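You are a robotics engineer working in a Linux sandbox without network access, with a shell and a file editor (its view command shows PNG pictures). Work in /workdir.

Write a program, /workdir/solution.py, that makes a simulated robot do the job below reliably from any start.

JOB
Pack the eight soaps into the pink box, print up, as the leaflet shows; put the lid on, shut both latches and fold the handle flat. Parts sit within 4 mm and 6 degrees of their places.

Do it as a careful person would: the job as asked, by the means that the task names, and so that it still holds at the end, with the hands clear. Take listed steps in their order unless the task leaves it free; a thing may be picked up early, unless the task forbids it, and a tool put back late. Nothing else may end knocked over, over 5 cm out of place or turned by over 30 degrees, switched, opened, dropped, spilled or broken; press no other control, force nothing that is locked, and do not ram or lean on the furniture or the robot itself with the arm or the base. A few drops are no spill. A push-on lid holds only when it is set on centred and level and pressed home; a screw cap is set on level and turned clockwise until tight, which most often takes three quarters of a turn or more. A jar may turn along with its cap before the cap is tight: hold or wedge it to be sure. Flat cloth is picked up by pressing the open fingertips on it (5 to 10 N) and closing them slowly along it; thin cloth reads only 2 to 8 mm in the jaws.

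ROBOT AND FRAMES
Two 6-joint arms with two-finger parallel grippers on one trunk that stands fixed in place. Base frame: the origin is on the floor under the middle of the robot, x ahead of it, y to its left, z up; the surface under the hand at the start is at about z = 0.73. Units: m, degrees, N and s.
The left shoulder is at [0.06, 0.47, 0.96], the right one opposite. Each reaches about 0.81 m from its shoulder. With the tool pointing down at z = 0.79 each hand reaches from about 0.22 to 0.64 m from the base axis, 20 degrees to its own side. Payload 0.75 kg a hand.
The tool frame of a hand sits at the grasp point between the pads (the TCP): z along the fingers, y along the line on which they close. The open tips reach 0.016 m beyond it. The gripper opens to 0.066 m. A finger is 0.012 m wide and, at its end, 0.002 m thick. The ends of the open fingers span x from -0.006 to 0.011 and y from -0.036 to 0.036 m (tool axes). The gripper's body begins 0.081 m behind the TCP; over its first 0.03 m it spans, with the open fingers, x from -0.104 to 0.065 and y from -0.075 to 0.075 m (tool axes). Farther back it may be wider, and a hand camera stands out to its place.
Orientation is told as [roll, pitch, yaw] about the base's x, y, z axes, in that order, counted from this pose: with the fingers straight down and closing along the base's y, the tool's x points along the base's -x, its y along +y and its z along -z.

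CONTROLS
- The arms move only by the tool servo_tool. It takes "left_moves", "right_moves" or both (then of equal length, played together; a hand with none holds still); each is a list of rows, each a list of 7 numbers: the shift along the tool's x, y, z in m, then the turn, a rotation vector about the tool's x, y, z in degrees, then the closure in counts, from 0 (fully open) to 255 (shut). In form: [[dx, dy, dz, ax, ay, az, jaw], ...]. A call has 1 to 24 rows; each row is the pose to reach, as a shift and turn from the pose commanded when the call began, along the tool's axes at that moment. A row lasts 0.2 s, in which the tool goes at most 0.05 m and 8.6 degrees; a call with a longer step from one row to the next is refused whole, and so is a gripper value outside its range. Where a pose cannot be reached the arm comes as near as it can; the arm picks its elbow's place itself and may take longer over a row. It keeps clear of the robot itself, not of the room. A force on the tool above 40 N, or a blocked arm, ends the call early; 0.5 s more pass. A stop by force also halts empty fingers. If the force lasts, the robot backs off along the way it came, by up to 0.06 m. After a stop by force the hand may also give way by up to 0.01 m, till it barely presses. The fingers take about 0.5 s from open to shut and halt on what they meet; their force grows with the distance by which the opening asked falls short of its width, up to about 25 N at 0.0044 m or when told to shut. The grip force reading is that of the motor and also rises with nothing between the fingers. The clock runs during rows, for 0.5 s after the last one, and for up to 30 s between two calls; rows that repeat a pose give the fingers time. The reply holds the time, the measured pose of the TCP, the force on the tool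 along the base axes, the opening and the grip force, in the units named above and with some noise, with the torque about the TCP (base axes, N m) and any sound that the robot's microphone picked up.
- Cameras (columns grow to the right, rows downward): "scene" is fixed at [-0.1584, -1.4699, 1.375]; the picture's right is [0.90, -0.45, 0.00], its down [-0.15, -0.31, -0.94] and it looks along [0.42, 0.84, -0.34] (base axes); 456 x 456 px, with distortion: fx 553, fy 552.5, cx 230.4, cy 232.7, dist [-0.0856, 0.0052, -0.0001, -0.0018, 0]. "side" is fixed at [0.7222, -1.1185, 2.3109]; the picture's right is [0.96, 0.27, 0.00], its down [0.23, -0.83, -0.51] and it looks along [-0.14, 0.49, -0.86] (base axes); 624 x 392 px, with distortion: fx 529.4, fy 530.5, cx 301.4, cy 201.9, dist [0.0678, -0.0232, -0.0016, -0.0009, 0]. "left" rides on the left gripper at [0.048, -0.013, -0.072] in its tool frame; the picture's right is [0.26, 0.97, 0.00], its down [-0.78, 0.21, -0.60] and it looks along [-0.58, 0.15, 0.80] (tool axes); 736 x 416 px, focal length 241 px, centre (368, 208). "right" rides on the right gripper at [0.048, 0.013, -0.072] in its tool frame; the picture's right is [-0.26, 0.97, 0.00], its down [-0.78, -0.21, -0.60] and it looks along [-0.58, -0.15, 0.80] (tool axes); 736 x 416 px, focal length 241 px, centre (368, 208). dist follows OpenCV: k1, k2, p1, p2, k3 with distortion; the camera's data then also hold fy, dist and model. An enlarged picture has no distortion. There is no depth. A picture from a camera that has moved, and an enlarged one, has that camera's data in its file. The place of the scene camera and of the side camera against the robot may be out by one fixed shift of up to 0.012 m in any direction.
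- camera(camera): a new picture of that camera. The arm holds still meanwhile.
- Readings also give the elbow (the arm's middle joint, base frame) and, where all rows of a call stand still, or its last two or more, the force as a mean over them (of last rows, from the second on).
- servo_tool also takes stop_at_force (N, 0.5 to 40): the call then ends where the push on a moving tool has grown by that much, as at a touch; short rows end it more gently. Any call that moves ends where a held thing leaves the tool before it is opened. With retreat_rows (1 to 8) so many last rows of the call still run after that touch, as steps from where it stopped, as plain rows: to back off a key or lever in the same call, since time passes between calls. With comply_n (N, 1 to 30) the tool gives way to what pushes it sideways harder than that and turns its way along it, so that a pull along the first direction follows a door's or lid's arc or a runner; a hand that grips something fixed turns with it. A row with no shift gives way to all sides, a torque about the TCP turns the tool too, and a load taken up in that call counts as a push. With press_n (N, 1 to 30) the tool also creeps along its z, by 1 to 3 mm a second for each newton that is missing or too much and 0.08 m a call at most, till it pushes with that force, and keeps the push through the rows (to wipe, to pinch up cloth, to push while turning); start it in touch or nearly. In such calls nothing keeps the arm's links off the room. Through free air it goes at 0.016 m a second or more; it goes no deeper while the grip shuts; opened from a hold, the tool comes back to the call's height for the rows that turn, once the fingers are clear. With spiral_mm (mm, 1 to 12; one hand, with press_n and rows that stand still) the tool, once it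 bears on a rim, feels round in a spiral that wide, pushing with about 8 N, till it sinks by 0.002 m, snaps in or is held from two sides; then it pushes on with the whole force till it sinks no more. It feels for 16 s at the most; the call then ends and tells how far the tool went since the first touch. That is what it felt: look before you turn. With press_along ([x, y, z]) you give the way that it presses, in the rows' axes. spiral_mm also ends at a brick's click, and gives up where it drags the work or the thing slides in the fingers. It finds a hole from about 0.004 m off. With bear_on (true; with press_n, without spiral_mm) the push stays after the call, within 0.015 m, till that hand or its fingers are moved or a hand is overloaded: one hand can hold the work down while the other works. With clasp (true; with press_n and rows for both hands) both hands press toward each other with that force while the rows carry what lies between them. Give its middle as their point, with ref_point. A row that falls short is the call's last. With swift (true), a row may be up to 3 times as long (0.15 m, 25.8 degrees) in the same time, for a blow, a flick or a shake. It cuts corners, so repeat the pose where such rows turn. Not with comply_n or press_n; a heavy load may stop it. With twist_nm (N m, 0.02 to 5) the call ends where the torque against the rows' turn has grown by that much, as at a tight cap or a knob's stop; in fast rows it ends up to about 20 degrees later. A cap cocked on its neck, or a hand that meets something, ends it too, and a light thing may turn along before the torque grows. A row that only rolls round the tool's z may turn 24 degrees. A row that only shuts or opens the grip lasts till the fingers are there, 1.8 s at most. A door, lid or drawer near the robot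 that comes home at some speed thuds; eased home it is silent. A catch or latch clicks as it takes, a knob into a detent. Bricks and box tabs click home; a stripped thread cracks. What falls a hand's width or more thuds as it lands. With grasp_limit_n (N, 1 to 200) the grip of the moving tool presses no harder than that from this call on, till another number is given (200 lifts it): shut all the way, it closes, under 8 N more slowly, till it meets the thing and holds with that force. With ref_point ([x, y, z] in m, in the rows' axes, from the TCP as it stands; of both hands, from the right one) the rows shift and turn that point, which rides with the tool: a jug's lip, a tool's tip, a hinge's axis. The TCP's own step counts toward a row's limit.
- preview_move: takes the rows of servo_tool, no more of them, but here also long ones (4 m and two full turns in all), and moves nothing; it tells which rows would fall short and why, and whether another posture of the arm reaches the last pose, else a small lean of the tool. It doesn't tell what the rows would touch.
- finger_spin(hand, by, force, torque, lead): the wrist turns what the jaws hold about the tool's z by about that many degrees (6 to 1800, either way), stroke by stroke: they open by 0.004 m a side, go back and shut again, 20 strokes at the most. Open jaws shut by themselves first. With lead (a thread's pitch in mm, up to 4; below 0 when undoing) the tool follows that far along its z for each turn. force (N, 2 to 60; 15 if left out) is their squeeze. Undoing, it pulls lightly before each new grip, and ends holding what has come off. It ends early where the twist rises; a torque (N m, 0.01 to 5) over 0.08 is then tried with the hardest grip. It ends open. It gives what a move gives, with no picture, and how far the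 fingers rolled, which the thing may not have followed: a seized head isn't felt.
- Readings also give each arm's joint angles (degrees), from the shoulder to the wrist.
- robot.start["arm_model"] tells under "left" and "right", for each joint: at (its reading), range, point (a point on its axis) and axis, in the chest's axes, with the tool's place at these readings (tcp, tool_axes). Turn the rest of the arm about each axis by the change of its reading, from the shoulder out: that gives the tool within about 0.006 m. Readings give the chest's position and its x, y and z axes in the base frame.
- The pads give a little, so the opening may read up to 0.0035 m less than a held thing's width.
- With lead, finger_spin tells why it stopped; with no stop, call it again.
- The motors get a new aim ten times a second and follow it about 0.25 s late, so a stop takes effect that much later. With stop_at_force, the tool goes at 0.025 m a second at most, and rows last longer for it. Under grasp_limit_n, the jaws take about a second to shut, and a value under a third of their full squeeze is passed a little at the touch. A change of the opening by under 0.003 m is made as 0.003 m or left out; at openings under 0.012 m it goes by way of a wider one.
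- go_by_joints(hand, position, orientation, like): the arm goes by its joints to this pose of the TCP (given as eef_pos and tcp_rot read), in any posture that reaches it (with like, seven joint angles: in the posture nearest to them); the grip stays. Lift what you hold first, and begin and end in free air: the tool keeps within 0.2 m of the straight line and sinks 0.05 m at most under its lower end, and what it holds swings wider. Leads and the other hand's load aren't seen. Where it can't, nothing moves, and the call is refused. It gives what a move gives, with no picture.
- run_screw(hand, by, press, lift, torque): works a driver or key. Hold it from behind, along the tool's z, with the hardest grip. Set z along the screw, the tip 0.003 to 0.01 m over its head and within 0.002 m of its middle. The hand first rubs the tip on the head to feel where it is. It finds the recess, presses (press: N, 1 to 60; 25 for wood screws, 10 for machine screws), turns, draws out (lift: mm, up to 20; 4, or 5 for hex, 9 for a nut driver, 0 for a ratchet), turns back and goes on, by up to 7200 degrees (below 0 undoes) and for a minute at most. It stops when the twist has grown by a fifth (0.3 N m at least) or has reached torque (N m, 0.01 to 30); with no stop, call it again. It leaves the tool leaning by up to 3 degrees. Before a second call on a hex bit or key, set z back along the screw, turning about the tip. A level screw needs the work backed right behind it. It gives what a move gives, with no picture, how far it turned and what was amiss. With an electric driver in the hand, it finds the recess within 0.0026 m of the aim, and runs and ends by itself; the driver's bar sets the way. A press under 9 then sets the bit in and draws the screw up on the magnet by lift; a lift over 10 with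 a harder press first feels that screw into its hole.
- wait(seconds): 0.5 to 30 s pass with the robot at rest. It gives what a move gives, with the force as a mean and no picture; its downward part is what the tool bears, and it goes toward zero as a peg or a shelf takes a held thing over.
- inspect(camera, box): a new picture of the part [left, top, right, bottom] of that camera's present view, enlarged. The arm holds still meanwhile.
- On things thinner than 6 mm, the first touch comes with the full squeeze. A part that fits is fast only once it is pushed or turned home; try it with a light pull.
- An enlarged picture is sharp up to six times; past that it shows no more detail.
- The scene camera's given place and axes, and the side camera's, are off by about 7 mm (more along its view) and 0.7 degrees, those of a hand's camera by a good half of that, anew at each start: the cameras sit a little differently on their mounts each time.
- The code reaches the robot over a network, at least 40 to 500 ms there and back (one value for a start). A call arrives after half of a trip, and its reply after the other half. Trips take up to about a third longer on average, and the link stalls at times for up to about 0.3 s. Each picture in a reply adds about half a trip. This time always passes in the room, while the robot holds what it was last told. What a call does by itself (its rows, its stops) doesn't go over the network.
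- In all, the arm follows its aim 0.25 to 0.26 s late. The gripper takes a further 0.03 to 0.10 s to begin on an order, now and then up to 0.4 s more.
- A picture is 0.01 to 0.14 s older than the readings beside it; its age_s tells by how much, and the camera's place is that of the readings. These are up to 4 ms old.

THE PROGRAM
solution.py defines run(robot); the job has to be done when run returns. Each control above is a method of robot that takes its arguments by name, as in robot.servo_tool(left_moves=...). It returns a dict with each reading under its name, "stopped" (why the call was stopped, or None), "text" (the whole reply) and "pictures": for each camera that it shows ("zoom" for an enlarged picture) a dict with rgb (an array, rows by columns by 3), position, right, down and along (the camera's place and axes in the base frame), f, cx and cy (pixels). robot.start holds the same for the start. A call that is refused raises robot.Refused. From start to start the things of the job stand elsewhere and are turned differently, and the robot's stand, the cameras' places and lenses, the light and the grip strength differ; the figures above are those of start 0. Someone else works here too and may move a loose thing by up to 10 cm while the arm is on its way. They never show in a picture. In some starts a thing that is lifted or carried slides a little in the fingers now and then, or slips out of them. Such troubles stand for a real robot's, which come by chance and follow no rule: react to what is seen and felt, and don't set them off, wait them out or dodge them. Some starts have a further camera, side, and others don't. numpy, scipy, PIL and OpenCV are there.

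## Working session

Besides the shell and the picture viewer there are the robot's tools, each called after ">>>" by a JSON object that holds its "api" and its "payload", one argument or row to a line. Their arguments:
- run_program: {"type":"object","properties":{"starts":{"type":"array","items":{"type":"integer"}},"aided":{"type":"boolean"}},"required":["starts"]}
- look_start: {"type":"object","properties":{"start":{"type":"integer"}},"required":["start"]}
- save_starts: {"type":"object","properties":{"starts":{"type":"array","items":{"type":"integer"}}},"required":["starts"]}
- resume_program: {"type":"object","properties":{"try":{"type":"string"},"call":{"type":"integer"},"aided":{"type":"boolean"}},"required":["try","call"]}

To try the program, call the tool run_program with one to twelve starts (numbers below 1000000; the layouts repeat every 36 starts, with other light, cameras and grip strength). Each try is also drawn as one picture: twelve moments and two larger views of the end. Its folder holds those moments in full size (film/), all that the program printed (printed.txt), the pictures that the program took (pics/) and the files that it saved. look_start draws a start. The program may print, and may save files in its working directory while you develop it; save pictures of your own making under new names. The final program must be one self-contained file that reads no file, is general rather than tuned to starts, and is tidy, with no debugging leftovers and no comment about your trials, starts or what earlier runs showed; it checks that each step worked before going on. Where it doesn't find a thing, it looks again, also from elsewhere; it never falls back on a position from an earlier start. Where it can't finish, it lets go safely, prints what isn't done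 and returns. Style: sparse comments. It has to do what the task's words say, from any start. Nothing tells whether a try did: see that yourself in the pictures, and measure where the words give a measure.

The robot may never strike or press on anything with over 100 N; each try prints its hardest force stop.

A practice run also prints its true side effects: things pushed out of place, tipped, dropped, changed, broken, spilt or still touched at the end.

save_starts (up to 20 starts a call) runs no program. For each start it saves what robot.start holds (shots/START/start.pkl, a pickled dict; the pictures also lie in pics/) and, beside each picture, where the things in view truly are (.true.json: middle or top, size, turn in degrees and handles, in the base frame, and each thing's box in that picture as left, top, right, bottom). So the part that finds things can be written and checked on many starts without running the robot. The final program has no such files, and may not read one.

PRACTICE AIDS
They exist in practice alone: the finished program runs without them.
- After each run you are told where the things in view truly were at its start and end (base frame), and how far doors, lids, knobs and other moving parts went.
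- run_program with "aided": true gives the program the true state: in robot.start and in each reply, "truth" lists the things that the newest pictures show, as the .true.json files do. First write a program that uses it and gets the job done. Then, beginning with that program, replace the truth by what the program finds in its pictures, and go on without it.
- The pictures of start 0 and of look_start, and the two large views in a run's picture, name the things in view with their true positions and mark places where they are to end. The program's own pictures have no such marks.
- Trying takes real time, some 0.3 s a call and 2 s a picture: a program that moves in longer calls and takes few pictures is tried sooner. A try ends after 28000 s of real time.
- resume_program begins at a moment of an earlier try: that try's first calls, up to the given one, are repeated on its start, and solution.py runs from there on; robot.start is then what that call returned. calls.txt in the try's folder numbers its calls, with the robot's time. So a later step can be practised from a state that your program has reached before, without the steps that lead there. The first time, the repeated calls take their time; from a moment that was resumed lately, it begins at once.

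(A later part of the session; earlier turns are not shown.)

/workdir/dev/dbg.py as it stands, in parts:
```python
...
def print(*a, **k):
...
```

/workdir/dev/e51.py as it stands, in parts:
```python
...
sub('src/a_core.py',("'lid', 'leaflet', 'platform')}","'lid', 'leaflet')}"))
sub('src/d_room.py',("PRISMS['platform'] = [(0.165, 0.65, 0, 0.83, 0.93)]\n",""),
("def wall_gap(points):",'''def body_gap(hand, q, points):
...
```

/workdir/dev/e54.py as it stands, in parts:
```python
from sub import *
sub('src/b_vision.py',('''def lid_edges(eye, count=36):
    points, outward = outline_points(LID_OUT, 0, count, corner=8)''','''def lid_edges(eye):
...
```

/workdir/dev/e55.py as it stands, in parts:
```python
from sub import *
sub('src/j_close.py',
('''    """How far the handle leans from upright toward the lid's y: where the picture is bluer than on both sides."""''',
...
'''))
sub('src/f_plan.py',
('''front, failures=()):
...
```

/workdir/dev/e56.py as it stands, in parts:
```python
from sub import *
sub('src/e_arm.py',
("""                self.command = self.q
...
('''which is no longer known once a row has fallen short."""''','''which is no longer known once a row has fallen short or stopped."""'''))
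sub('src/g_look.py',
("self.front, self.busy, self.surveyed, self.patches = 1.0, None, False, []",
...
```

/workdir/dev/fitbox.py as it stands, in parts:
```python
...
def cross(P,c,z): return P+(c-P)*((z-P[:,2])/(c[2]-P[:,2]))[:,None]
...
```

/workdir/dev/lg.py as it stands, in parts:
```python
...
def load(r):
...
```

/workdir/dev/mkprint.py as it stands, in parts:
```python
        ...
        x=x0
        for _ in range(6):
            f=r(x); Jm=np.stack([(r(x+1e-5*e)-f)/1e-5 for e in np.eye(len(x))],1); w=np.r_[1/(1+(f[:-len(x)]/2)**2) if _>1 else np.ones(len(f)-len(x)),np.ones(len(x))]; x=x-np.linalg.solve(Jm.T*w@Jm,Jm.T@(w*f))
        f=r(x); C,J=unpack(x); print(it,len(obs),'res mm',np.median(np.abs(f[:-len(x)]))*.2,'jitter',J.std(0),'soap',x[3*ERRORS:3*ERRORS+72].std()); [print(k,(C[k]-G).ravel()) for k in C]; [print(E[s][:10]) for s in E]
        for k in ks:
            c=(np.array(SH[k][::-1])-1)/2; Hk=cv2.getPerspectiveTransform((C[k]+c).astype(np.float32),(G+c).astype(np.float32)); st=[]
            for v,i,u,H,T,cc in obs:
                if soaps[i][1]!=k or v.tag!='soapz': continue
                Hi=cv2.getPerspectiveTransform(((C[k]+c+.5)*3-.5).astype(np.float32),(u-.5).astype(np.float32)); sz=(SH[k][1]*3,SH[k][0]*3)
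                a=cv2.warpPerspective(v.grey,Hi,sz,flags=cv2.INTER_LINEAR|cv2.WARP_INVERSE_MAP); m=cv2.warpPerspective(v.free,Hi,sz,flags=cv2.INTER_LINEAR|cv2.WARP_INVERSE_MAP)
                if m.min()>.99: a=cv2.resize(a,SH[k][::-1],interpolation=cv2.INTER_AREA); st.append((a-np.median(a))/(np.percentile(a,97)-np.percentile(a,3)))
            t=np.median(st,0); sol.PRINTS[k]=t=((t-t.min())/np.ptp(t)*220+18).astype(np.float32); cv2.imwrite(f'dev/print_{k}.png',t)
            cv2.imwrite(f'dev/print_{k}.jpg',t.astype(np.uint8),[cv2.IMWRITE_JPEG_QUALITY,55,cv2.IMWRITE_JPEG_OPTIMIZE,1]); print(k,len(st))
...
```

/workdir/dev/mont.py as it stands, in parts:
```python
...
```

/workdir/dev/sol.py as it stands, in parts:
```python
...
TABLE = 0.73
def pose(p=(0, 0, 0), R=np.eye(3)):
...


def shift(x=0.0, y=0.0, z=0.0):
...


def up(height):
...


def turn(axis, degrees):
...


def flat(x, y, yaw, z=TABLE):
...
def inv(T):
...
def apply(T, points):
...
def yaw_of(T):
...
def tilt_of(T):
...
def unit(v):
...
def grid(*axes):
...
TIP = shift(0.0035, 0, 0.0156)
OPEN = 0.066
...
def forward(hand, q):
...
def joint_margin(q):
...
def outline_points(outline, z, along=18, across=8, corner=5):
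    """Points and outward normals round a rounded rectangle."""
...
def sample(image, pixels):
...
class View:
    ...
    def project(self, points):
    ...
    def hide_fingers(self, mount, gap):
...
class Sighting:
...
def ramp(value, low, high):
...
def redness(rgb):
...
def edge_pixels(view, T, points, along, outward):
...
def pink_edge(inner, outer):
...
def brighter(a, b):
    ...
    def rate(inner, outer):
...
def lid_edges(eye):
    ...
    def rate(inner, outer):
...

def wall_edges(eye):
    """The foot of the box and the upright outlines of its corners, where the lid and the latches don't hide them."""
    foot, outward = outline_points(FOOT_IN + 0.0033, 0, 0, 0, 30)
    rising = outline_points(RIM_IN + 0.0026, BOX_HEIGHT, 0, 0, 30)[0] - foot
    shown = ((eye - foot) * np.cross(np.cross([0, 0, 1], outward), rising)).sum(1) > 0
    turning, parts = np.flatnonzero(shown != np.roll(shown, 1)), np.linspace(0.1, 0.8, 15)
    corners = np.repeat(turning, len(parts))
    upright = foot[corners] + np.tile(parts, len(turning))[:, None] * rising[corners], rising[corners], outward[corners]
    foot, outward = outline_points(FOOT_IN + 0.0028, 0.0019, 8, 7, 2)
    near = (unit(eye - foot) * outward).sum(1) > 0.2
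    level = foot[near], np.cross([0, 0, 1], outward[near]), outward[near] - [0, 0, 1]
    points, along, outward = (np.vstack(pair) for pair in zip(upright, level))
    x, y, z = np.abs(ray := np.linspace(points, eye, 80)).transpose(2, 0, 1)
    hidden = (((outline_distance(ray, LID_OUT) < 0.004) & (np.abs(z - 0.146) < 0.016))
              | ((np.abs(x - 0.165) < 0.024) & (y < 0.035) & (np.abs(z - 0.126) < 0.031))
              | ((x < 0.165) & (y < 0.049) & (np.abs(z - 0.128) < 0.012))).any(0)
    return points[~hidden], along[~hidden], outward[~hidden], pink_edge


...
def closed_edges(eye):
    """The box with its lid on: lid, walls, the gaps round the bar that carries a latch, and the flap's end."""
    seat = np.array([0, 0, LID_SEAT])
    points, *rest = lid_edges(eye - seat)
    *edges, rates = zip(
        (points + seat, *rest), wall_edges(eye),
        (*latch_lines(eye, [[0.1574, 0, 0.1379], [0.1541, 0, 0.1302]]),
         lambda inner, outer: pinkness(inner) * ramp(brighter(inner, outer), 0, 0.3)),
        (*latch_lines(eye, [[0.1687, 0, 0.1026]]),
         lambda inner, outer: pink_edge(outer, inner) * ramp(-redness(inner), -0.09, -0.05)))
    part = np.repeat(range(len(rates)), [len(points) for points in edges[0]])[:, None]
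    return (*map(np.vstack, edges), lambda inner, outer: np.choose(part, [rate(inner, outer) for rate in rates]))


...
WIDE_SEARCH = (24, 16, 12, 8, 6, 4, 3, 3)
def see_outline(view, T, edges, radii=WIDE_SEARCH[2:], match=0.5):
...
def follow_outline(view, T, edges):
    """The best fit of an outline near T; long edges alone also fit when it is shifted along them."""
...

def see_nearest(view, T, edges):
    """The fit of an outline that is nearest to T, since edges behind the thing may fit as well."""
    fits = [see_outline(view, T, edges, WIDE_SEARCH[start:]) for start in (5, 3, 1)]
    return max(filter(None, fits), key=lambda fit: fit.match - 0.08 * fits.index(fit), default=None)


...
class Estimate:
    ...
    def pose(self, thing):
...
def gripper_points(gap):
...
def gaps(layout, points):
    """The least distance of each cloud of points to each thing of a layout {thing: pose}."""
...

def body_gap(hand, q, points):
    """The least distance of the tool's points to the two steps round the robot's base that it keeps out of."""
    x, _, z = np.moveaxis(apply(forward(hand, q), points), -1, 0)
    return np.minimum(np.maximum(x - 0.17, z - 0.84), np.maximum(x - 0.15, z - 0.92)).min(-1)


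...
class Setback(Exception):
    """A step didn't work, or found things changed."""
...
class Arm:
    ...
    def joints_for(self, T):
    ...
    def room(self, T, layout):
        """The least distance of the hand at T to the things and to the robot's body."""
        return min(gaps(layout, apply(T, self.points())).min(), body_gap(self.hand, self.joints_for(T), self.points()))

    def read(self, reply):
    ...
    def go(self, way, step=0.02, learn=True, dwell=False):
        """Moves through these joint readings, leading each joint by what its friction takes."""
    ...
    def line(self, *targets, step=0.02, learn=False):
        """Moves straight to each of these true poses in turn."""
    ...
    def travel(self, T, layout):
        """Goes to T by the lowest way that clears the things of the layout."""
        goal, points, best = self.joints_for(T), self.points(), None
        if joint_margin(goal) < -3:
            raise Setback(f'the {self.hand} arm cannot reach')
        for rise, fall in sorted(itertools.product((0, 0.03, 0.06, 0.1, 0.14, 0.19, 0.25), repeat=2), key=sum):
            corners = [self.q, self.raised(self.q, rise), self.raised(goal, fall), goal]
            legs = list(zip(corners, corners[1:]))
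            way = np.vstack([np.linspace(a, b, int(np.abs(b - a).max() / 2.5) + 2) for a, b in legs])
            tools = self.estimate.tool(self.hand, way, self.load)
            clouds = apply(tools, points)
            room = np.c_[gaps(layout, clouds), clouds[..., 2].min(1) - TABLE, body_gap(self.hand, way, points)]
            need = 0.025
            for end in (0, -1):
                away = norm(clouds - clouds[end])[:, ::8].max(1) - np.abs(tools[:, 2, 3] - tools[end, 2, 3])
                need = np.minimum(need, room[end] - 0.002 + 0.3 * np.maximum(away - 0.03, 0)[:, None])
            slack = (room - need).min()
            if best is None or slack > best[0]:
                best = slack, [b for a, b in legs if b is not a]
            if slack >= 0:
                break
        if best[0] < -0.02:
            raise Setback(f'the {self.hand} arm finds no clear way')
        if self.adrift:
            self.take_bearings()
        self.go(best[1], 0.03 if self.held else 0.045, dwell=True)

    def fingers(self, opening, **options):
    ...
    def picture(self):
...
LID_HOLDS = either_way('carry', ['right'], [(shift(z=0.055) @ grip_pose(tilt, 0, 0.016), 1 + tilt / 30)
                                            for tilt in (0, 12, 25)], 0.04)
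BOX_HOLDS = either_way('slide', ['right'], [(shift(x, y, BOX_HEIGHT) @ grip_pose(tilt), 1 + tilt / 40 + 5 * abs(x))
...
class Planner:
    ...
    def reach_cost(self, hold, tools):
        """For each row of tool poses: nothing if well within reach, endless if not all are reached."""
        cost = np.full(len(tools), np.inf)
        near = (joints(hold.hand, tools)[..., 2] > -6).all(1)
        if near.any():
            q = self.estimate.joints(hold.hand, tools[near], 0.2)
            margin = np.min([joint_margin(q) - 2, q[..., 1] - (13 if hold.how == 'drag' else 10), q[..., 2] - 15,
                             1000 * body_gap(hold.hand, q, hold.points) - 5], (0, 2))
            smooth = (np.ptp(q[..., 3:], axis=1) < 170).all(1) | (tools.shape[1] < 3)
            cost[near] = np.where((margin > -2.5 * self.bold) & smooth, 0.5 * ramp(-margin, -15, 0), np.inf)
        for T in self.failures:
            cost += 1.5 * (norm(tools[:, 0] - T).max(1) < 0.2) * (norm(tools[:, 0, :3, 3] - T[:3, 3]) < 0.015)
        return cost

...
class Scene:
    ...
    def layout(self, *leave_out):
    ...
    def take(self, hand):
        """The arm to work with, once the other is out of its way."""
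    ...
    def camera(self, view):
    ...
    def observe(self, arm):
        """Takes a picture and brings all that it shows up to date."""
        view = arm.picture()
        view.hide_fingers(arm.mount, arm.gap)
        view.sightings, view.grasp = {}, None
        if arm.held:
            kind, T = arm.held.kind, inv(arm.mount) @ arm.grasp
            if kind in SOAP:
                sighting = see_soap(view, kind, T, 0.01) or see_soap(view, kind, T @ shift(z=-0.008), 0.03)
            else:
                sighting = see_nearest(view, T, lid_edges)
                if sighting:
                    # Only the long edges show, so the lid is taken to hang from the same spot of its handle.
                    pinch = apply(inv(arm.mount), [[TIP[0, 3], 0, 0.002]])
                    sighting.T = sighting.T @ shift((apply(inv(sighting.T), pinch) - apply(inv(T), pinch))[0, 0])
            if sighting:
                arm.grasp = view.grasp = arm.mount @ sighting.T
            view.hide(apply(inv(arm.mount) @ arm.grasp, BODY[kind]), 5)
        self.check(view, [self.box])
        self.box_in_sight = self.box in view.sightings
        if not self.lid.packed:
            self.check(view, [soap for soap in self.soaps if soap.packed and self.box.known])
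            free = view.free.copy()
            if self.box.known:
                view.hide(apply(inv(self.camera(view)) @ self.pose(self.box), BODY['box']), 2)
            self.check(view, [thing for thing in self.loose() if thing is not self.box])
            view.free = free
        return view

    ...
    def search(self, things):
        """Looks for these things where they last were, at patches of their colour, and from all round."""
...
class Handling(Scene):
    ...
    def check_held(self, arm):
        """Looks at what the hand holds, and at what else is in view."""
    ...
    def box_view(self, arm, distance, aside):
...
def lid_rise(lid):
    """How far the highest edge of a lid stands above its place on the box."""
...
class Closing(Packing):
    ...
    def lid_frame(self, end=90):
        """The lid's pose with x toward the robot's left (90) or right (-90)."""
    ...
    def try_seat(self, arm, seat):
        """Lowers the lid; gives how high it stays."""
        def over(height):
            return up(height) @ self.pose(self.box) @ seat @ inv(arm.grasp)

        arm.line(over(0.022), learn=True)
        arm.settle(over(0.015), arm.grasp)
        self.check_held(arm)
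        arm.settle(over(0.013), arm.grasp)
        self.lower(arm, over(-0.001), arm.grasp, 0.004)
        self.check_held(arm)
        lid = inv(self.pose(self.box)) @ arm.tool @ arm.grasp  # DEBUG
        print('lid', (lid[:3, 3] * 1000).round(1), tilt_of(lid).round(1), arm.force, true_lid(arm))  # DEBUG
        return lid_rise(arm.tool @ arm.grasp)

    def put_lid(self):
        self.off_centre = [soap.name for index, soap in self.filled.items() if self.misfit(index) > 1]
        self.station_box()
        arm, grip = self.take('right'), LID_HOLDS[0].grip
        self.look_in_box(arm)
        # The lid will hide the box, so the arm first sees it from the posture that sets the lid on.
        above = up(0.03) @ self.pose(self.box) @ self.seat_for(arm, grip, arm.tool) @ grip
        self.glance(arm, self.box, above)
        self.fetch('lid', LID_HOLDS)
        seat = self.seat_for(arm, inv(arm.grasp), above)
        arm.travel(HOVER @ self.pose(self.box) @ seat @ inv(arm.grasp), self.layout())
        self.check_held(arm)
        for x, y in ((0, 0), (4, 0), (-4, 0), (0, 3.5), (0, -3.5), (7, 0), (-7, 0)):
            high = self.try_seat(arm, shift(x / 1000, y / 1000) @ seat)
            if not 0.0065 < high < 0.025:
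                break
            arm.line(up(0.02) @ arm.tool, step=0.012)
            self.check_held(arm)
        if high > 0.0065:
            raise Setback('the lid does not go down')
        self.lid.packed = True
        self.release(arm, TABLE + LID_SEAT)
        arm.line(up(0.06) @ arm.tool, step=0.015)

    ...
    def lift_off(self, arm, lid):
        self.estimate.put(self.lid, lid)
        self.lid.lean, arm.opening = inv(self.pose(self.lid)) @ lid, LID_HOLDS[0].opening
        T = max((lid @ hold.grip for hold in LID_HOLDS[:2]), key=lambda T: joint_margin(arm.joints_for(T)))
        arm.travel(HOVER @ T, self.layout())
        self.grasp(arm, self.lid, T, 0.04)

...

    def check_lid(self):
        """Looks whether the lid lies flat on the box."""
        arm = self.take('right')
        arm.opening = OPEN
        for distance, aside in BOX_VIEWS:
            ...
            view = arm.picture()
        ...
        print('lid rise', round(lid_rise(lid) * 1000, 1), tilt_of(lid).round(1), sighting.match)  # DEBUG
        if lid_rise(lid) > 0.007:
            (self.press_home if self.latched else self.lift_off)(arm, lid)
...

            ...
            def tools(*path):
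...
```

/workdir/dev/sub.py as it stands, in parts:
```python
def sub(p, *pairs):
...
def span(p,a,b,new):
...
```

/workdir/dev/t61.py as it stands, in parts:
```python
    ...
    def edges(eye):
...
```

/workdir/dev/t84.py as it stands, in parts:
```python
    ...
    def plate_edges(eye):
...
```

```bash
cd /workdir/dev; cat > t90.py <<'E'
from lg import *
import re
np.set_printoptions(precision=3)
for r in sorted(glob.glob('/workdir/runs/0[234]*')):
    if not os.path.exists(r+'/log.txt') or not os.path.exists(r+'/go.pkl'): continue
    ns=[int(re.search(r'\[(\d+)\]',l).group(1)) for l in open(r+'/log.txt') if "robot's body" in l and '] !' in l]
    G=pickle.load(open(r+'/go.pkl','rb'))
    for n in ns:
        for g in G:
            if n-1<=g['n']<=n+2:
                for tag,q in (('q',g['q']),('cmd',g['command'])):
                    P=apply(forward(g['hand'],q),gripper_points(OPEN)); k=np.argsort(P[:,0])[:3]
                    print(r[-12:],n,g['n'],tag,q.round(),P[k].tolist() and P[k].round(3).tolist(), 'gap',body_gap(g['hand'],q,gripper_points(OPEN)).round(3))
E
python t90.py; ls ../runs/040_start397/film | head -20; grep -n "Hardest\|hardest" -r ../runs/040_start397/*.txt | head
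```

```text
022_start107 301 301 q [-60.  61. 109.   1.  43.  33.] [[0.158, 0.158, 0.878], [0.158, 0.158, 0.903], [0.161, 0.194, 0.879]] gap 0.005
022_start107 301 301 cmd [-59.  58. 111.  -0.  41.  33.] [[0.155, 0.165, 0.858], [0.156, 0.164, 0.883], [0.157, 0.201, 0.86]] gap -0.002
022_start107 301 302 q [-60.  61. 109.   1.  43.  33.] [[0.158, 0.159, 0.877], [0.158, 0.158, 0.902], [0.16, 0.195, 0.878]] gap 0.004
022_start107 301 302 cmd [-59.  56. 111.  -0.  40.  32.] [[0.154, 0.168, 0.846], [0.155, 0.204, 0.849], [0.155, 0.166, 0.871]] gap -0.004
022_start107 301 303 q [-60.  61. 109.   1.  43.  33.] [[0.158, 0.159, 0.877], [0.158, 0.158, 0.902], [0.16, 0.195, 0.878]] gap 0.004
022_start107 301 303 cmd [-59.  55. 111.  -0.  40.  32.] [[0.154, 0.169, 0.839], [0.155, 0.205, 0.842], [0.155, 0.167, 0.863]] gap -0.004
022_start107 302 301 q [-60.  61. 109.   1.  43.  33.] [[0.158, 0.158, 0.878], [0.158, 0.158, 0.903], [0.161, 0.194, 0.879]] gap 0.005
022_start107 302 301 cmd [-59.  58. 111.  -0.  41.  33.] [[0.155, 0.165, 0.858], [0.156, 0.164, 0.883], [0.157, 0.201, 0.86]] gap -0.002
022_start107 302 302 q [-60.  61. 109.   1.  43.  33.] [[0.158, 0.159, 0.877], [0.158, 0.158, 0.902], [0.16, 0.195, 0.878]] gap 0.004
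022_start107 302 302 cmd [-59.  56. 111.  -0.  40.  32.] [[0.154, 0.168, 0.846], [0.155, 0.204, 0.849], [0.155, 0.166, 0.871]] gap -0.004
022_start107 302 303 q [-60.  61. 109.   1.  43.  33.] [[0.158, 0.159, 0.877], [0.158, 0.158, 0.902], [0.16, 0.195, 0.878]] gap 0.004
022_start107 302 303 cmd [-59.  55. 111.  -0.  40.  32.] [[0.154, 0.169, 0.839], [0.155, 0.205, 0.842], [0.155, 0.167, 0.863]] gap -0.004
022_start107 302 304 q [-60.  61. 109.   1.  43.  32.] [[0.158, 0.159, 0.876], [0.158, 0.158, 0.901], [0.16, 0.195, 0.877]] gap 0.004
022_start107 302 304 cmd [-59.  54. 111.  -0.  39.  32.] [[0.155, 0.168, 0.837], [0.156, 0.204, 0.84], [0.157, 0.166, 0.862]] gap -0.003
022_start107 303 302 q [-60.  61. 109.   1.  43.  33.] [[0.158, 0.159, 0.877], [0.158, 0.158, 0.902], [0.16, 0.195, 0.878]] gap 0.004
022_start107 303 302 cmd [-59.  56. 111.  -0.  40.  32.] [[0.154, 0.168, 0.846], [0.155, 0.204, 0.849], [0.155, 0.166, 0.871]] gap -0.004
022_start107 303 303 q [-60.  61. 109.   1.  43.  33.] [[0.158, 0.159, 0.877], [0.158, 0.158, 0.902], [0.16, 0.195, 0.878]] gap 0.004
022_start107 303 303 cmd [-59.  55. 111.  -0.  40.  32.] [[0.154, 0.169, 0.839], [0.155, 0.205, 0.842], [0.155, 0.167, 0.863]] gap -0.004
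022_start107 303 304 q [-60.  61. 109.   1.  43.  32.] [[0.158, 0.159, 0.876], [0.158, 0.158, 0.901], [0.16, 0.195, 0.877]] gap 0.004
022_start107 303 304 cmd [-59.  54. 111.  -0.  39.  32.] [[0.155, 0.168, 0.837], [0.156, 0.204, 0.84], [0.157, 0.166, 0.862]] gap -0.003
022_start107 303 305 q [-60.  61. 109.   1.  42.  34.] [[0.16, 0.159, 0.876], [0.16, 0.158, 0.901], [0.162, 0.195, 0.876]] gap 0.005
022_start107 303 305 cmd [-58.  54. 111.  -1.  39.  34.] [[0.157, 0.17, 0.837], [0.158, 0.206, 0.84], [0.159, 0.168, 0.862]] gap -0.003
022_start107 307 306 q [-59.  61. 110.   0.  42.  33.] [[0.162, 0.158, 0.875], [0.162, 0.158, 0.9], [0.163, 0.194, 0.876]] gap 0.007
022_start107 307 306 cmd [-58.  54. 111.  -1.  39.  32.] [[0.158, 0.168, 0.836], [0.158, 0.204, 0.839], [0.159, 0.166, 0.861]] gap -0.004
022_start107 307 307 q [-60.  61. 110.   0.  42.  33.] [[0.16, 0.158, 0.874], [0.16, 0.158, 0.899], [0.161, 0.194, 0.875]] gap 0.005
022_start107 307 307 cmd [-60.  54. 111.  -1.  39.  33.] [[0.151, 0.168, 0.836], [0.152, 0.166, 0.861], [0.152, 0.203, 0.839]] gap -0.007
022_start107 307 308 q [-59.  58. 111.  -0.  37.  33.] [[0.163, 0.161, 0.88], [0.163, 0.16, 0.855], [0.164, 0.197, 0.879]] gap 0.007
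022_start107 307 308 cmd [-59.  51. 112.  -1.  33.  33.] [[0.155, 0.172, 0.814], [0.156, 0.208, 0.816], [0.157, 0.171, 0.839]] gap -0.015
022_start107 307 309 q [-59.  68. 108.  -0.  47.  33.] [[0.165, 0.157, 0.946], [0.166, 0.156, 0.921], [0.166, 0.193, 0.945]] gap 0.016
022_start107 307 309 cmd [-59.  64. 110.  -1.  44.  33.] [[0.163, 0.158, 0.895], [0.164, 0.159, 0.92], [0.164, 0.194, 0.894]] gap 0.013
026_start128 196 195 q [ -49.   67.  125.    1.   32. -105.] [[0.17, 0.288, 0.887], [0.17, 0.288, 0.862], [0.174, 0.269, 0.839]] gap 0.004
026_start128 196 195 cmd [ -49.   66.  125.    1.   32. -105.] [[0.168, 0.291, 0.857], [0.168, 0.29, 0.882], [0.172, 0.272, 0.834]] gap 0.002
026_start128 196 196 q [ -49.   67.  125.    1.   32. -105.] [[0.169, 0.288, 0.885], [0.17, 0.288, 0.86], [0.173, 0.269, 0.837]] gap 0.003
026_start128 196 196 cmd [ -50.   61.  126.    2.   27. -106.] [[0.166, 0.291, 0.833], [0.166, 0.29, 0.858], [0.17, 0.272, 0.809]] gap -0.004
026_start128 196 197 q [ -49.   77.  123.    1.   43. -105.] [[0.169, 0.289, 0.938], [0.17, 0.289, 0.913], [0.174, 0.27, 0.89]] gap 0.019
026_start128 196 197 cmd [ -50.   73.  124.    2.   38. -105.] [[0.17, 0.287, 0.919], [0.17, 0.287, 0.894], [0.174, 0.268, 0.871]] gap 0.02
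026_start128 210 210 q [-66.  44.  90.   5.  31.  -4.] [[0.172, 0.044, 0.852], [0.175, 0.039, 0.828], [0.186, 0.052, 0.803]] gap 0.005
026_start128 210 210 cmd [-66.  44.  90.   5.  29.  -4.] [[0.173, 0.041, 0.852], [0.176, 0.036, 0.828], [0.187, 0.009, 0.861]] gap 0.006
026_start128 210 212 q [-66.  50.  89.   4.  38.  -4.] [[0.172, 0.043, 0.9], [0.175, 0.039, 0.876], [0.185, 0.053, 0.851]] gap 0.015
026_start128 210 212 cmd [-66.  52.  89.   4.  37.  -4.] [[0.174, 0.039, 0.916], [0.178, 0.033, 0.892], [0.188, 0.008, 0.926]] gap 0.023
026_start143 227 226 q [ 70.  24.  44.   1.  73. 162.] [[0.171, 0.039, 0.865], [0.172, 0.04, 0.89], [0.172, 0.075, 0.864]] gap 0.014
026_start143 227 226 cmd [ 70.  24.  43.   1.  74. 162.] [[0.173, 0.039, 0.863], [0.174, 0.04, 0.888], [0.175, 0.075, 0.862]] gap 0.016
026_start143 227 227 q [ 71.  24.  43.   1.  74. 162.] [[0.165, 0.041, 0.866], [0.166, 0.077, 0.865], [0.166, 0.042, 0.891]] gap 0.008
026_start143 227 227 cmd [ 72.  24.  43.   1.  74. 162.] [[0.159, 0.043, 0.864], [0.159, 0.079, 0.863], [0.16, 0.044, 0.889]] gap 0.002
026_start143 227 228 q [ 70.  24.  43.   1.  74. 162.] [[0.173, 0.04, 0.867], [0.174, 0.041, 0.891], [0.174, 0.076, 0.865]] gap 0.016
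026_start143 227 228 cmd [ 70.  24.  43.   1.  73. 162.] [[0.172, 0.04, 0.864], [0.173, 0.041, 0.889], [0.174, 0.076, 0.863]] gap 0.015
026_start143 227 229 q [ 71.  24.  43.   1.  73. 162.] [[0.165, 0.042, 0.866], [0.166, 0.042, 0.891], [0.166, 0.078, 0.865]] gap 0.008
026_start143 227 229 cmd [ 72.  24.  43.   1.  74. 162.] [[0.158, 0.043, 0.864], [0.159, 0.079, 0.863], [0.159, 0.044, 0.889]] gap 0.001
037_start302 177 176 q [ 67.  39.  71.  12.  52. -31.] [[0.165, 0.022, 0.885], [0.166, -0.014, 0.879], [0.168, 0.017, 0.91]] gap 0.008
037_start302 177 176 cmd [ 68.  39.  71.  14.  53. -33.] [[0.155, 0.02, 0.885], [0.156, -0.016, 0.879], [0.159, 0.016, 0.91]] gap 0.003
037_start302 177 177 q [ 67.  39.  71.  12.  52. -31.] [[0.166, 0.022, 0.885], [0.166, -0.014, 0.879], [0.168, 0.017, 0.91]] gap 0.008
037_start302 177 177 cmd [ 68.  37.  71.  14.  49. -33.] [[0.157, 0.023, 0.863], [0.158, -0.012, 0.856], [0.16, 0.019, 0.888]] gap -0.001
037_start302 177 178 q [ 68.  42.  68.  10.  60. -29.] [[0.16, 0.02, 0.92], [0.161, -0.015, 0.915], [0.163, 0.017, 0.945]] gap 0.01
037_start302 177 178 cmd [ 68.  43.  70.  12.  56. -31.] [[0.159, 0.022, 0.919], [0.16, -0.013, 0.912], [0.161, 0.017, 0.943]] gap 0.009
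037_start302 184 183 q [ 67.  39.  71.  12.  51. -31.] [[0.168, -0.016, 0.875], [0.168, 0.019, 0.881], [0.171, -0.02, 0.899]] gap 0.01
037_start302 184 183 cmd [ 67.  39.  72.  12.  51. -31.] [[0.165, 0.02, 0.88], [0.165, -0.016, 0.874], [0.168, 0.015, 0.905]] gap 0.007
037_start302 184 184 q [ 67.  39.  72.  12.  51. -31.] [[0.168, -0.016, 0.874], [0.168, 0.019, 0.881], [0.17, -0.021, 0.899]] gap 0.009
037_start302 184 184 cmd [ 68.  39.  70.  12.  54. -31.] [[0.158, 0.021, 0.885], [0.159, -0.015, 0.88], [0.161, 0.017, 0.91]] gap 0.004
037_start302 184 185 q [ 67.  39.  72.  12.  51. -31.] [[0.168, -0.017, 0.874], [0.168, 0.019, 0.88], [0.17, -0.021, 0.898]] gap 0.009
037_start302 184 185 cmd [ 68.  39.  70.  12.  53. -31.] [[0.158, 0.021, 0.885], [0.159, -0.015, 0.879], [0.161, 0.017, 0.91]] gap 0.004
037_start302 184 186 q [ 67.  39.  72.  12.  51. -31.] [[0.168, -0.017, 0.874], [0.168, 0.019, 0.88], [0.17, -0.021, 0.898]] gap 0.009
037_start302 184 186 cmd [ 68.  39.  70.  12.  53. -31.] [[0.158, 0.021, 0.885], [0.159, -0.015, 0.879], [0.161, 0.017, 0.91]] gap 0.004
040_start397 149 148 q [ 72.  13.  19.   6.  74. -16.] [[0.165, 0.107, 0.878], [0.166, 0.102, 0.903], [0.167, 0.142, 0.885]] gap 0.008
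040_start397 149 148 cmd [ 72.  14.  20.   7.  74. -16.] [[0.164, 0.108, 0.885], [0.165, 0.103, 0.909], [0.167, 0.143, 0.892]] gap 0.01
040_start397 149 149 q [ 72.  13.  21.   6.  72. -15.] [[0.165, 0.106, 0.861], [0.166, 0.102, 0.886], [0.167, 0.142, 0.868]] gap 0.006
040_start397 149 149 cmd [ 72.  12.  23.   6.  71. -15.] [[0.16, 0.105, 0.849], [0.161, 0.101, 0.874], [0.163, 0.141, 0.855]] gap 0.002
040_start397 149 150 q [ 72.  13.  21.   6.  72. -15.] [[0.164, 0.106, 0.86], [0.165, 0.102, 0.885], [0.167, 0.142, 0.867]] gap 0.006
040_start397 149 150 cmd [ 72.  12.  23.   7.  71. -16.] [[0.159, 0.105, 0.849], [0.16, 0.1, 0.873], [0.162, 0.14, 0.855]] gap 0.0
040_start397 149 151 q [ 72.  13.  21.   6.  72. -15.] [[0.164, 0.106, 0.86], [0.165, 0.101, 0.884], [0.167, 0.141, 0.866]] gap 0.006
040_start397 149 151 cmd [ 72.  12.  23.   7.  71. -16.] [[0.159, 0.105, 0.849], [0.16, 0.1, 0.873], [0.162, 0.14, 0.855]] gap 0.0
040_start397 158 160 q [ 71.  21.  23.   6.  89. -12.] [[0.158, 0.079, 0.946], [0.161, 0.079, 0.971], [0.163, 0.115, 0.946]] gap 0.018
040_start397 158 160 cmd [ 71.  23.  22.   6.  89. -11.] [[0.158, 0.08, 0.968], [0.16, 0.078, 0.993], [0.163, 0.115, 0.97]] gap 0.02
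040_start430 369 368 q [ 66.  42.  76.   1.  67. 155.] [[0.164, -0.04, 0.875], [0.165, -0.076, 0.882], [0.166, -0.036, 0.9]] gap 0.006
040_start430 369 368 cmd [ 66.  41.  77.   2.  67. 154.] [[0.161, -0.043, 0.87], [0.162, -0.078, 0.876], [0.164, -0.038, 0.894]] gap 0.003
040_start430 369 369 q [ 66.  42.  77.   1.  66. 155.] [[0.164, -0.041, 0.872], [0.165, -0.076, 0.879], [0.166, -0.036, 0.897]] gap 0.006
040_start430 369 369 cmd [ 66.  39.  77.   2.  64. 155.] [[0.163, -0.043, 0.845], [0.164, -0.078, 0.852], [0.166, -0.038, 0.87]] gap 0.005
040_start430 369 370 q [ 66.  55.  67.   1.  88. 155.] [[0.163, -0.042, 1.026], [0.164, -0.078, 1.032], [0.165, -0.039, 1.051]] gap 0.037
040_start430 369 370 cmd [ 66.  55.  69.   2.  85. 155.] [[0.164, -0.042, 1.019], [0.164, -0.078, 1.023], [0.166, -0.039, 1.043]] gap 0.039
00_0s.png
01_40s.png
02_90s.png
03_145s.png
04_208s.png
05_288s.png
06_358s.png
07_505s.png
08_694s.png
09_868s.png
10_1015s.png
11_1153s.png
```

View /workdir/start0/pics/000_side.png

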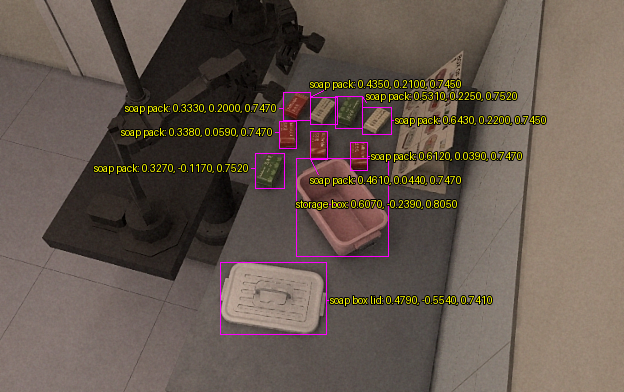

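```bash
cd /workdir/dev; cat > t91.py <<'E'
from lg import *
np.set_printoptions(precision=3)
# closest approach (estimated true pose) to the front of the base, per run
rows=[]
for r in sorted(glob.glob('/workdir/runs/0[34]*')):
    if not os.path.exists(r+'/log.pkl'): continue
    try: L=pickle.load(open(r+'/log.pkl','rb'))
    except Exception: continue
    best=None
    for e in L:
        if 'mount' not in e: continue
        P=apply(e['cam']@inv(e['mount']),gripper_points(e['gap'])); Q=apply(forward(e['hand'],e['q']),gripper_points(e['gap']))
        m=P[:,2]<0.97
        if m.any():
            k=np.flatnonzero(m)[P[m,0].argmin()]
            if r.endswith('040_start397') and 140<e['n']<165: print(e['n'],P[k],Q[k])
            if best is None or P[k,0]<best[0]: best=(P[k,0],r[-12:],e['n'],e['hand'],P[k],Q[k])
    if best: rows.append(best)
for b in sorted(rows,key=lambda b:b[0])[:14]: print(*b[1:])
E
python t91.py; cat t_plan.py | head -70
```

```text
145 [0.16  0.105 0.914] [0.169 0.099 0.924]
156 [0.156 0.108 0.914] [0.165 0.102 0.923]
162 [0.152 0.084 0.936] [0.159 0.079 0.946]
035_start238 578 right [ 0.149 -0.465  0.969] [ 0.152 -0.482  0.966]
040_start397 162 right [0.152 0.084 0.936] [0.159 0.079 0.946]
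037_start302 182 right [0.154 0.017 0.9  ] [0.161 0.022 0.912]
035_start261 255 right [ 0.157 -0.239  0.954] [ 0.158 -0.239  0.955]
034_start238 69 right [ 0.161 -0.213  0.967] [ 0.158 -0.225  0.963]
034_start247 448 right [0.162 0.049 0.958] [0.162 0.047 0.96 ]
034_start243 306 right [0.163 0.046 0.962] [0.168 0.038 0.962]
040_start430 385 right [ 0.165 -0.05   0.9  ] [ 0.167 -0.038  0.911]
040_start409 247 right [0.171 0.101 0.918] [0.174 0.104 0.918]
035_start265 389 right [0.172 0.101 0.939] [0.175 0.102 0.94 ]
037_start269 216 right [0.173 0.03  0.885] [0.171 0.022 0.884]
037_start305 201 right [0.176 0.031 0.887] [0.174 0.023 0.886]
040_start406 378 right [ 0.177 -0.013  0.964] [ 0.162 -0.016  0.965]
040_start403 51 right [ 0.177 -0.127  0.929] [ 0.177 -0.134  0.925]
import sys,pickle,time; sys.path[:0]=['/workdir/dev','/workdir']
from sol import *; from layouts import truth
KIND={35:'red',44:'green',30:'cream'}
def world(s):
    E=Estimate(); L={}
    for t in truth(s):
        k={'soap pack':KIND.get(round(t.get('size',[0,0,0])[2]*1000)),'storage box':'box','soap box lid':'lid'}.get(t['name'])
        if k: th=E.new_thing(k); L[th]=flat(t['centre'][0]+.008,t['centre'][1],t['yaw'],th.z)
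    front=min(apply(T,BODY[t.kind][:20] if t.kind=='box' else BODY[t.kind])[:,0].min() for t,T in L.items())
    back=max(apply(T,BODY[t.kind])[:,0].max() for t,T in L.items() if T[1,3]>-.1)
    L[E.new_thing('leaflet')]=flat(back+.012,.16,0)@LEANING
    return E,L,front
if __name__=='__main__':
  for s in map(int,sys.argv[1:]):
    E,L,front=world(s); box=[t for t in L if t.kind=='box'][0]; log=[]; t0=time.time()
    def do(m):
        log.append(f'{m.thing.kind[0]}:{m.hold.how[0]}{m.hold.hand[0].upper()}'+(f'({m.goal[0,3]:.2f},{m.goal[1,3]:.2f},{yaw_of(m.goal):.0f})' if m.thing.kind in('box','lid') else '')); L[m.thing]=m.goal
    ok=True
    for i in range(14):
        P=Planner(E,L,front); g=P.places(box,np.arange(.38,.53,.02),np.arange(-.32,-.21,.02),[82,90,98,-82,-90,-98]); g=g[handy(shift(.015,-.012)@g)]
        if handy(L[box]) and not any(P.stranded(t,box,L[box]) for t in L if t.kind in SOAP): break
        m=P.toward_box_place(box,g,12*norm(g[:,:2,3]-[.43,-.27])+np.abs(wrap(yaw_of(g)-95,180))/20)
        if m is None: ok=False; log.append('NOBOX'); break
        do(m)
    else: ok=False
    for k,grip in [('red',(15,.016,.013))]*2+[('green',(9,.007,.013))]+[(k,(0,0,.015)) for k in('red','red','green','cream','cream')]:
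        if not ok: break
        for i in range(8):
            m=Planner(E,L,front).toward_pick([t for t in L if t.kind==k],either_way('carry',['right'],[(grip_pose(*grip),1)]),[box])
            if m is None: ok=False; log.append('NO'+k); break
            if m.goal is None: log.append(k.upper()[0]+'!'); del L[m.thing]; break
            do(m)
        else: ok=False
    for i in range(8):
        if not ok: break
        m=Planner(E,L,front).toward_pick([t for t in L if t.kind=='lid'],LID_HOLDS,[box])
        if m is None: ok=False; log.append('NOLID'); break
        if m.goal is None: break
        do(m)
    print(s,ok,f'{time.time()-t0:.0f}s',' '.join(log),flush=True)
```

```bash
cd /workdir/dev; cp -r src src_040; python build.py dbg.py r1.py >/dev/null 2>&1 || (cd ..; python dev/build.py dev/dbg.py dev/r1.py); cp sol.py sol_040.py; cat > e1.py <<'E'
from sub import sub, span
sub('src/d_room.py',('''def body_gap(hand, q, points):
    """The least distance of the tool's points to the two steps round the robot's base that it keeps out of."""
    x, _, z = np.moveaxis(apply(forward(hand, q), points), -1, 0)
    return np.minimum(np.maximum(x - 0.17, z - 0.84), np.maximum(x - 0.15, z - 0.92)).min(-1)
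''','''def body_gap(hand, q, T, points):
    """The least distance of the tool's points, by the readings q or truly at T, to the steps of the robot's base."""
    x, _, z = np.moveaxis(apply(np.stack([forward(hand, q), T]), points), -1, 0)
    return np.minimum(np.maximum(x - 0.17, z - 0.84), np.maximum(x - 0.158, z - 0.935)).min((0, -1))
'''))
sub('src/e_arm.py',('''        return min(gaps(layout, apply(T, self.points())).min(), body_gap(self.hand, self.joints_for(T), self.points()))
''','''        points = self.points()
        return min(gaps(layout, apply(T, points)).min(), body_gap(self.hand, self.joints_for(T), T, points))
'''),('''body_gap(self.hand, way, points)]''','''body_gap(self.hand, way, tools, points)]'''))
sub('src/f_plan.py',('body_gap(hold.hand, q, hold.points) - 5','body_gap(hold.hand, q, tools[near], hold.points) - 7'),
 ('''                                            for tilt in (0, 12, 25)], 0.04)''','''                                            for tilt in (0, 12, 25)])'''))
sub('src/b_vision.py',('''def wall_edges(eye):''','''def plate_edges():
    """The notched plate in the middle of the lid, but for where the handle crosses it."""
    points, outward = outline_points((0.0409, 0.0253, 0.0113), 0.016, 17, 11, 3)
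    keep = (np.abs(points[:, :2]) > [0.012, 0.004]).all(1)
    around = turn('z', np.linspace(-50, 50, 7))[:, :3, 1]
    notch, mirror = [0, 0.0293, 0.016] - 0.0115 * around, [1, -1, 1]
    points, outward = np.vstack([points[keep], notch, notch * mirror]), np.vstack([outward[keep], around, around * mirror])
    return points, np.cross([0, 0, 1], outward), outward, lambda inner, outer: ramp(brighter(inner, outer), 0, 0.1)


def joined(*parts):
    *edges, rates = zip(*parts)
    part = np.repeat(range(len(rates)), [len(points) for points in edges[0]])[:, None]
    return (*map(np.vstack, edges), lambda inner, outer: np.choose(part, [rate(inner, outer) for rate in rates]))


def wall_edges(eye):'''),
('''    *edges, rates = zip(
        (points + seat''','''    return joined(
        (points + seat'''),
('''         lambda inner, outer: pink_edge(outer, inner) * ramp(-redness(inner), -0.09, -0.05)))
    part = np.repeat(range(len(rates)), [len(points) for points in edges[0]])[:, None]
    return (*map(np.vstack, edges), lambda inner, outer: np.choose(part, [rate(inner, outer) for rate in rates]))
''','''         lambda inner, outer: pink_edge(outer, inner) * ramp(-redness(inner), -0.09, -0.05)))
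'''))
s=open('src/b_vision.py').read()
s=s[:s.index('def see_nearest')]+'''def see_held_lid(view, T, level):
    """Fits the lid near T, and hanging level wherever its plate shows: it may have slid or swung in the fingers."""
    plate = points, along, outward, rate = plate_edges()
    across = 3 * edge_pixels(view, level, points, along, outward)[1]
    shifts = grid(*[np.arange(-0.024, 0.0241, 0.001)] * 2, [0])
    pixels = view.project(apply(level, points + shifts[:, None]))
    score = rate(sample(view.rgb, pixels - across), sample(view.rgb, pixels + across)) * sample(view.free, pixels)
    found = level @ pose(shifts[score.sum(1).argmax()])
    fits = [see_outline(view, start, lambda eye: joined(lid_edges(eye), plate), WIDE_SEARCH[first:])
            for start, first in ((T, 5), (T, 3), (found, 3), (found, 1), (found, 0))]
    return max(filter(None, fits), key=lambda fit: fit.match - 0.02 * fits.index(fit), default=None)


'''
open('src/b_vision.py','w').write(s)
sub('src/g_look.py',('''                sighting = see_nearest(view, T, lid_edges)
                if sighting:
                    # Only the long edges show, so the lid is taken to hang from the same spot of its handle.
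                    pinch = apply(inv(arm.mount), [[TIP[0, 3], 0, 0.002]])
                    sighting.T = sighting.T @ shift((apply(inv(sighting.T), pinch) - apply(inv(T), pinch))[0, 0])
''','''                lid = arm.tool @ arm.grasp
                sighting = see_held_lid(view, T, T @ inv(lid) @ flat(*lid[:2, 3], yaw_of(lid), lid[2, 3]))
'''))
span('src/j_close.py','        for x, y in ((0, 0), (4, 0)','        self.lid.packed = True\n        self.release','''        for _ in range(6):
            lid = self.try_seat(arm, seat)
            if not 0.0095 < lid_rise(lid) < 0.025:
                break
            # The side that stays high has landed on the rim.
            seat = seat @ shift(*0.002 * unit(lid[2, :2]))
            arm.line(up(0.02) @ arm.tool, step=0.012)
            self.check_held(arm)
        if lid_rise(lid) > 0.0095:
            raise Setback('the lid does not go down')
''')
sub('src/j_close.py',('"""Lowers the lid; gives how high it stays."""','"""Lowers the lid; gives its pose."""'),
('''        return lid_rise(arm.tool @ arm.grasp)
''','''        return arm.tool @ arm.grasp
'''),
('''        self.lid.lean, arm.opening = inv(self.pose(self.lid)) @ lid, LID_HOLDS[0].opening
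        T = max((lid @ hold.grip for hold in LID_HOLDS[:2]), key=lambda T: joint_margin(arm.joints_for(T)))
''','''        self.lid.lean = inv(self.pose(self.lid)) @ lid
        grips = (lid @ up(-0.004) @ hold.grip for hold in LID_HOLDS[:2])
        T = max(grips, key=lambda T: joint_margin(arm.joints_for(T)))
'''))
span('src/j_close.py','    def check_lid(self):','        if lid_rise(lid) > 0.007:','''    def see_lid(self, arm):
        """The pose of the lid on the box, from the view that shows its outline best."""
        best, arm.opening = (0, None), OPEN
        for distance, aside in ((0.27, 0), (0.3, 30), (0.3, -30), (0.34, 0)):
            arm.travel(self.box_view(arm, distance, aside), self.layout())
            view = arm.picture()
            view.hide_fingers(arm.mount, arm.gap)
            for rise in (0, 0.012):
                sighting = follow_outline(view, inv(self.camera(view)) @ up(rise) @ self.lid_frame(), lid_edges)
                if sighting and sighting.match > best[0] and sighting.seen > 0.55:
                    best = sighting.match, self.camera(view) @ sighting.T
            if best[0] > 0.94:
                break
        if not best[0]:
            self.lid.packed, self.lid.known, self.lid.z = self.latched, False, TABLE
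            raise Setback('the lid is not seen on the box')
        print('lid rise', round(lid_rise(best[1]) * 1000, 1), tilt_of(best[1]).round(1), best[0], distance)  # DEBUG
        return best[1]

    def check_lid(self):
        """Looks whether the lid lies flat on the box."""
        arm = self.take('right')
        lid = self.see_lid(arm)
''')
E
cat sub.py; python e1.py; cd ..; python dev/build.py dev/dbg.py dev/r1.py; sed -n '/def try_seat/,/def see_closed/p' dev/src/j_close.py; awk 'length>120' solution.py | grep -v "^[A-Za-z0-9+/=' ]*$" | head
```

```text
def sub(p, *pairs):
    p='/workdir/dev/'+p; s=open(p).read()
    for a,b in pairs:
        assert s.count(a)==1,(p,a,s.count(a)); s=s.replace(a,b)
    open(p,'w').write(s)
def span(p,a,b,new):
    p='/workdir/dev/'+p; s=open(p).read(); i=s.index(a); j=s.index(b,i) if b else len(s)
    open(p,'w').write(s[:i]+new+s[j:])
    def try_seat(self, arm, seat):
        """Lowers the lid; gives its pose."""
        def over(height):
            return up(height) @ self.pose(self.box) @ seat @ inv(arm.grasp)

        arm.line(over(0.022), learn=True)
        arm.settle(over(0.015), arm.grasp)
        self.check_held(arm)
        arm.settle(over(0.013), arm.grasp)
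        self.lower(arm, over(-0.001), arm.grasp, 0.004)
        self.check_held(arm)
        lid = inv(self.pose(self.box)) @ arm.tool @ arm.grasp  # DEBUG
        print('lid', (lid[:3, 3] * 1000).round(1), tilt_of(lid).round(1), arm.force, true_lid(arm))  # DEBUG
        return arm.tool @ arm.grasp

    def put_lid(self):
        self.off_centre = [soap.name for index, soap in self.filled.items() if self.misfit(index) > 1]
        self.station_box()
        arm, grip = self.take('right'), LID_HOLDS[0].grip
        self.look_in_box(arm)
        # The lid will hide the box, so the arm first sees it from the posture that sets the lid on.
        above = up(0.03) @ self.pose(self.box) @ self.seat_for(arm, grip, arm.tool) @ grip
        self.glance(arm, self.box, above)
        self.fetch('lid', LID_HOLDS)
        seat = self.seat_for(arm, inv(arm.grasp), above)
        arm.travel(HOVER @ self.pose(self.box) @ seat @ inv(arm.grasp), self.layout())
        self.check_held(arm)
        for _ in range(6):
            lid = self.try_seat(arm, seat)
            if not 0.0095 < lid_rise(lid) < 0.025:
                break
            # The side that stays high has landed on the rim.
            seat = seat @ shift(*0.002 * unit(lid[2, :2]))
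            arm.line(up(0.02) @ arm.tool, step=0.012)
            self.check_held(arm)
        if lid_rise(lid) > 0.0095:
            raise Setback('the lid does not go down')
        self.lid.packed = True
        self.release(arm, TABLE + LID_SEAT)
        arm.line(up(0.06) @ arm.tool, step=0.015)

    def write_off(self, arm):
        thing = arm.held
        super().write_off(arm)
        if thing is self.lid and self.over_box(self.pose(thing)[:3, 3]):
            thing.packed = True

    def lift_off(self, arm, lid):
        self.estimate.put(self.lid, lid)
        self.lid.lean = inv(self.pose(self.lid)) @ lid
        grips = (lid @ up(-0.004) @ hold.grip for hold in LID_HOLDS[:2])
        T = max(grips, key=lambda T: joint_margin(arm.joints_for(T)))
        arm.travel(HOVER @ T, self.layout())
        self.grasp(arm, self.lid, T, 0.04)

    def press_home(self, arm, lid):
        """Presses on the raised end of a lid that one latch holds, and draws it away from that latch."""
        lid = lid @ turn('z', 180 * (lid[2, 0] < 0))
        T, arm.opening = pose(apply(lid, [[0.1, 0, 0.02]])[0]) @ grip_pose(0, 0, 0), 0.02
        arm.travel(HOVER @ T, self.layout())
        arm.line(up(0.01) @ T, learn=True)
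        for along in (0, 0.005, 0.01):
            arm.press(up(-0.006) @ pose(along * lid[:3, 0]) @ T, 10)
        arm.line(HOVER @ arm.tool)
        self.open_ends = [-90, 90]

    def see_lid(self, arm):
        """The pose of the lid on the box, from the view that shows its outline best."""
        best, arm.opening = (0, None), OPEN
        for distance, aside in ((0.27, 0), (0.3, 30), (0.3, -30), (0.34, 0)):
            arm.travel(self.box_view(arm, distance, aside), self.layout())
            view = arm.picture()
            view.hide_fingers(arm.mount, arm.gap)
            for rise in (0, 0.012):
                sighting = follow_outline(view, inv(self.camera(view)) @ up(rise) @ self.lid_frame(), lid_edges)
                if sighting and sighting.match > best[0] and sighting.seen > 0.55:
                    best = sighting.match, self.camera(view) @ sighting.T
            if best[0] > 0.94:
                break
        if not best[0]:
            self.lid.packed, self.lid.known, self.lid.z = self.latched, False, TABLE
            raise Setback('the lid is not seen on the box')
        print('lid rise', round(lid_rise(best[1]) * 1000, 1), tilt_of(best[1]).round(1), best[0], distance)  # DEBUG
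        return best[1]

    def check_lid(self):
        """Looks whether the lid lies flat on the box."""
        arm = self.take('right')
        lid = self.see_lid(arm)
        if lid_rise(lid) > 0.007:
            (self.press_home if self.latched else self.lift_off)(arm, lid)
            raise Setback('the lid lay askew')
        self.seated = True
        self.look_in_box(arm, 0.25)

    def see_closed(self, view, end=90):
    points, outward = np.vstack([points[keep], notch, notch * mirror]), np.vstack([outward[keep], around, around * mirror])
        print('pressing', (arm.miss(T) * 1000).round(1), arm.force, arm.q.round(), (arm.command - arm.q).round(1))  # DEBUG
        print('move', move.thing.kind, move.hold.how, move.hold.hand, self.pose(move.thing)[:2, 3].round(3), move.goal[:2, 3].round(3), yaw_of(move.goal).round())  # DEBUG
        print('PACKED', index, (off[:2, 3] * 1000).round(1), wrap(yaw_of(off), 180).round(1), 'true', true_off(self, index))  # DEBUG
        print('surprise', round(self.estimate.surprise), ((inv(self.pose(self.box)) @ arm.tool @ TIP - a)[:3, 3] * 1000).round(1))  # DEBUG
            print(tag, p, (self.lid_frame(end)[:3, :3].T @ arm.miss(tools(p)[0]) * 1000).round(1), arm.force, (arm.command - arm.q).round(1))  # DEBUG
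    if s.startswith(('Setback', 'Not done', 'The box is', 'Traceback', 'regrip')) or '] !' in s or 'Error' in s: EVENTS.append(f'[{SPY[0].n}]' + s.strip()[-600 if 'Error' in s else 0:].replace('Setback: ', '').replace('the ', ''))
                if any(w in l.lower() for w in ('reach', 'sound', 'hear', 'stopped', 'click', 'thud', 'slip', 'left the')): print(f'   [{s.n}] !', l[:200])
    LOG.append(dict(n=arm.robot.n, hand=arm.hand, q=v.q, load=v.load, gap=arm.gap, mount=v.mount, balance=arm.balance, grasp=v.grasp, cam=self.camera(v), truth=arm.robot.truth,
                    poses=[(t.kind, self.pose(t), t.known) for t in self.things], seen=[(self.things.index(t), s.T, s.information, s.match, s.seen) for t, s in v.sightings.items()]))
```

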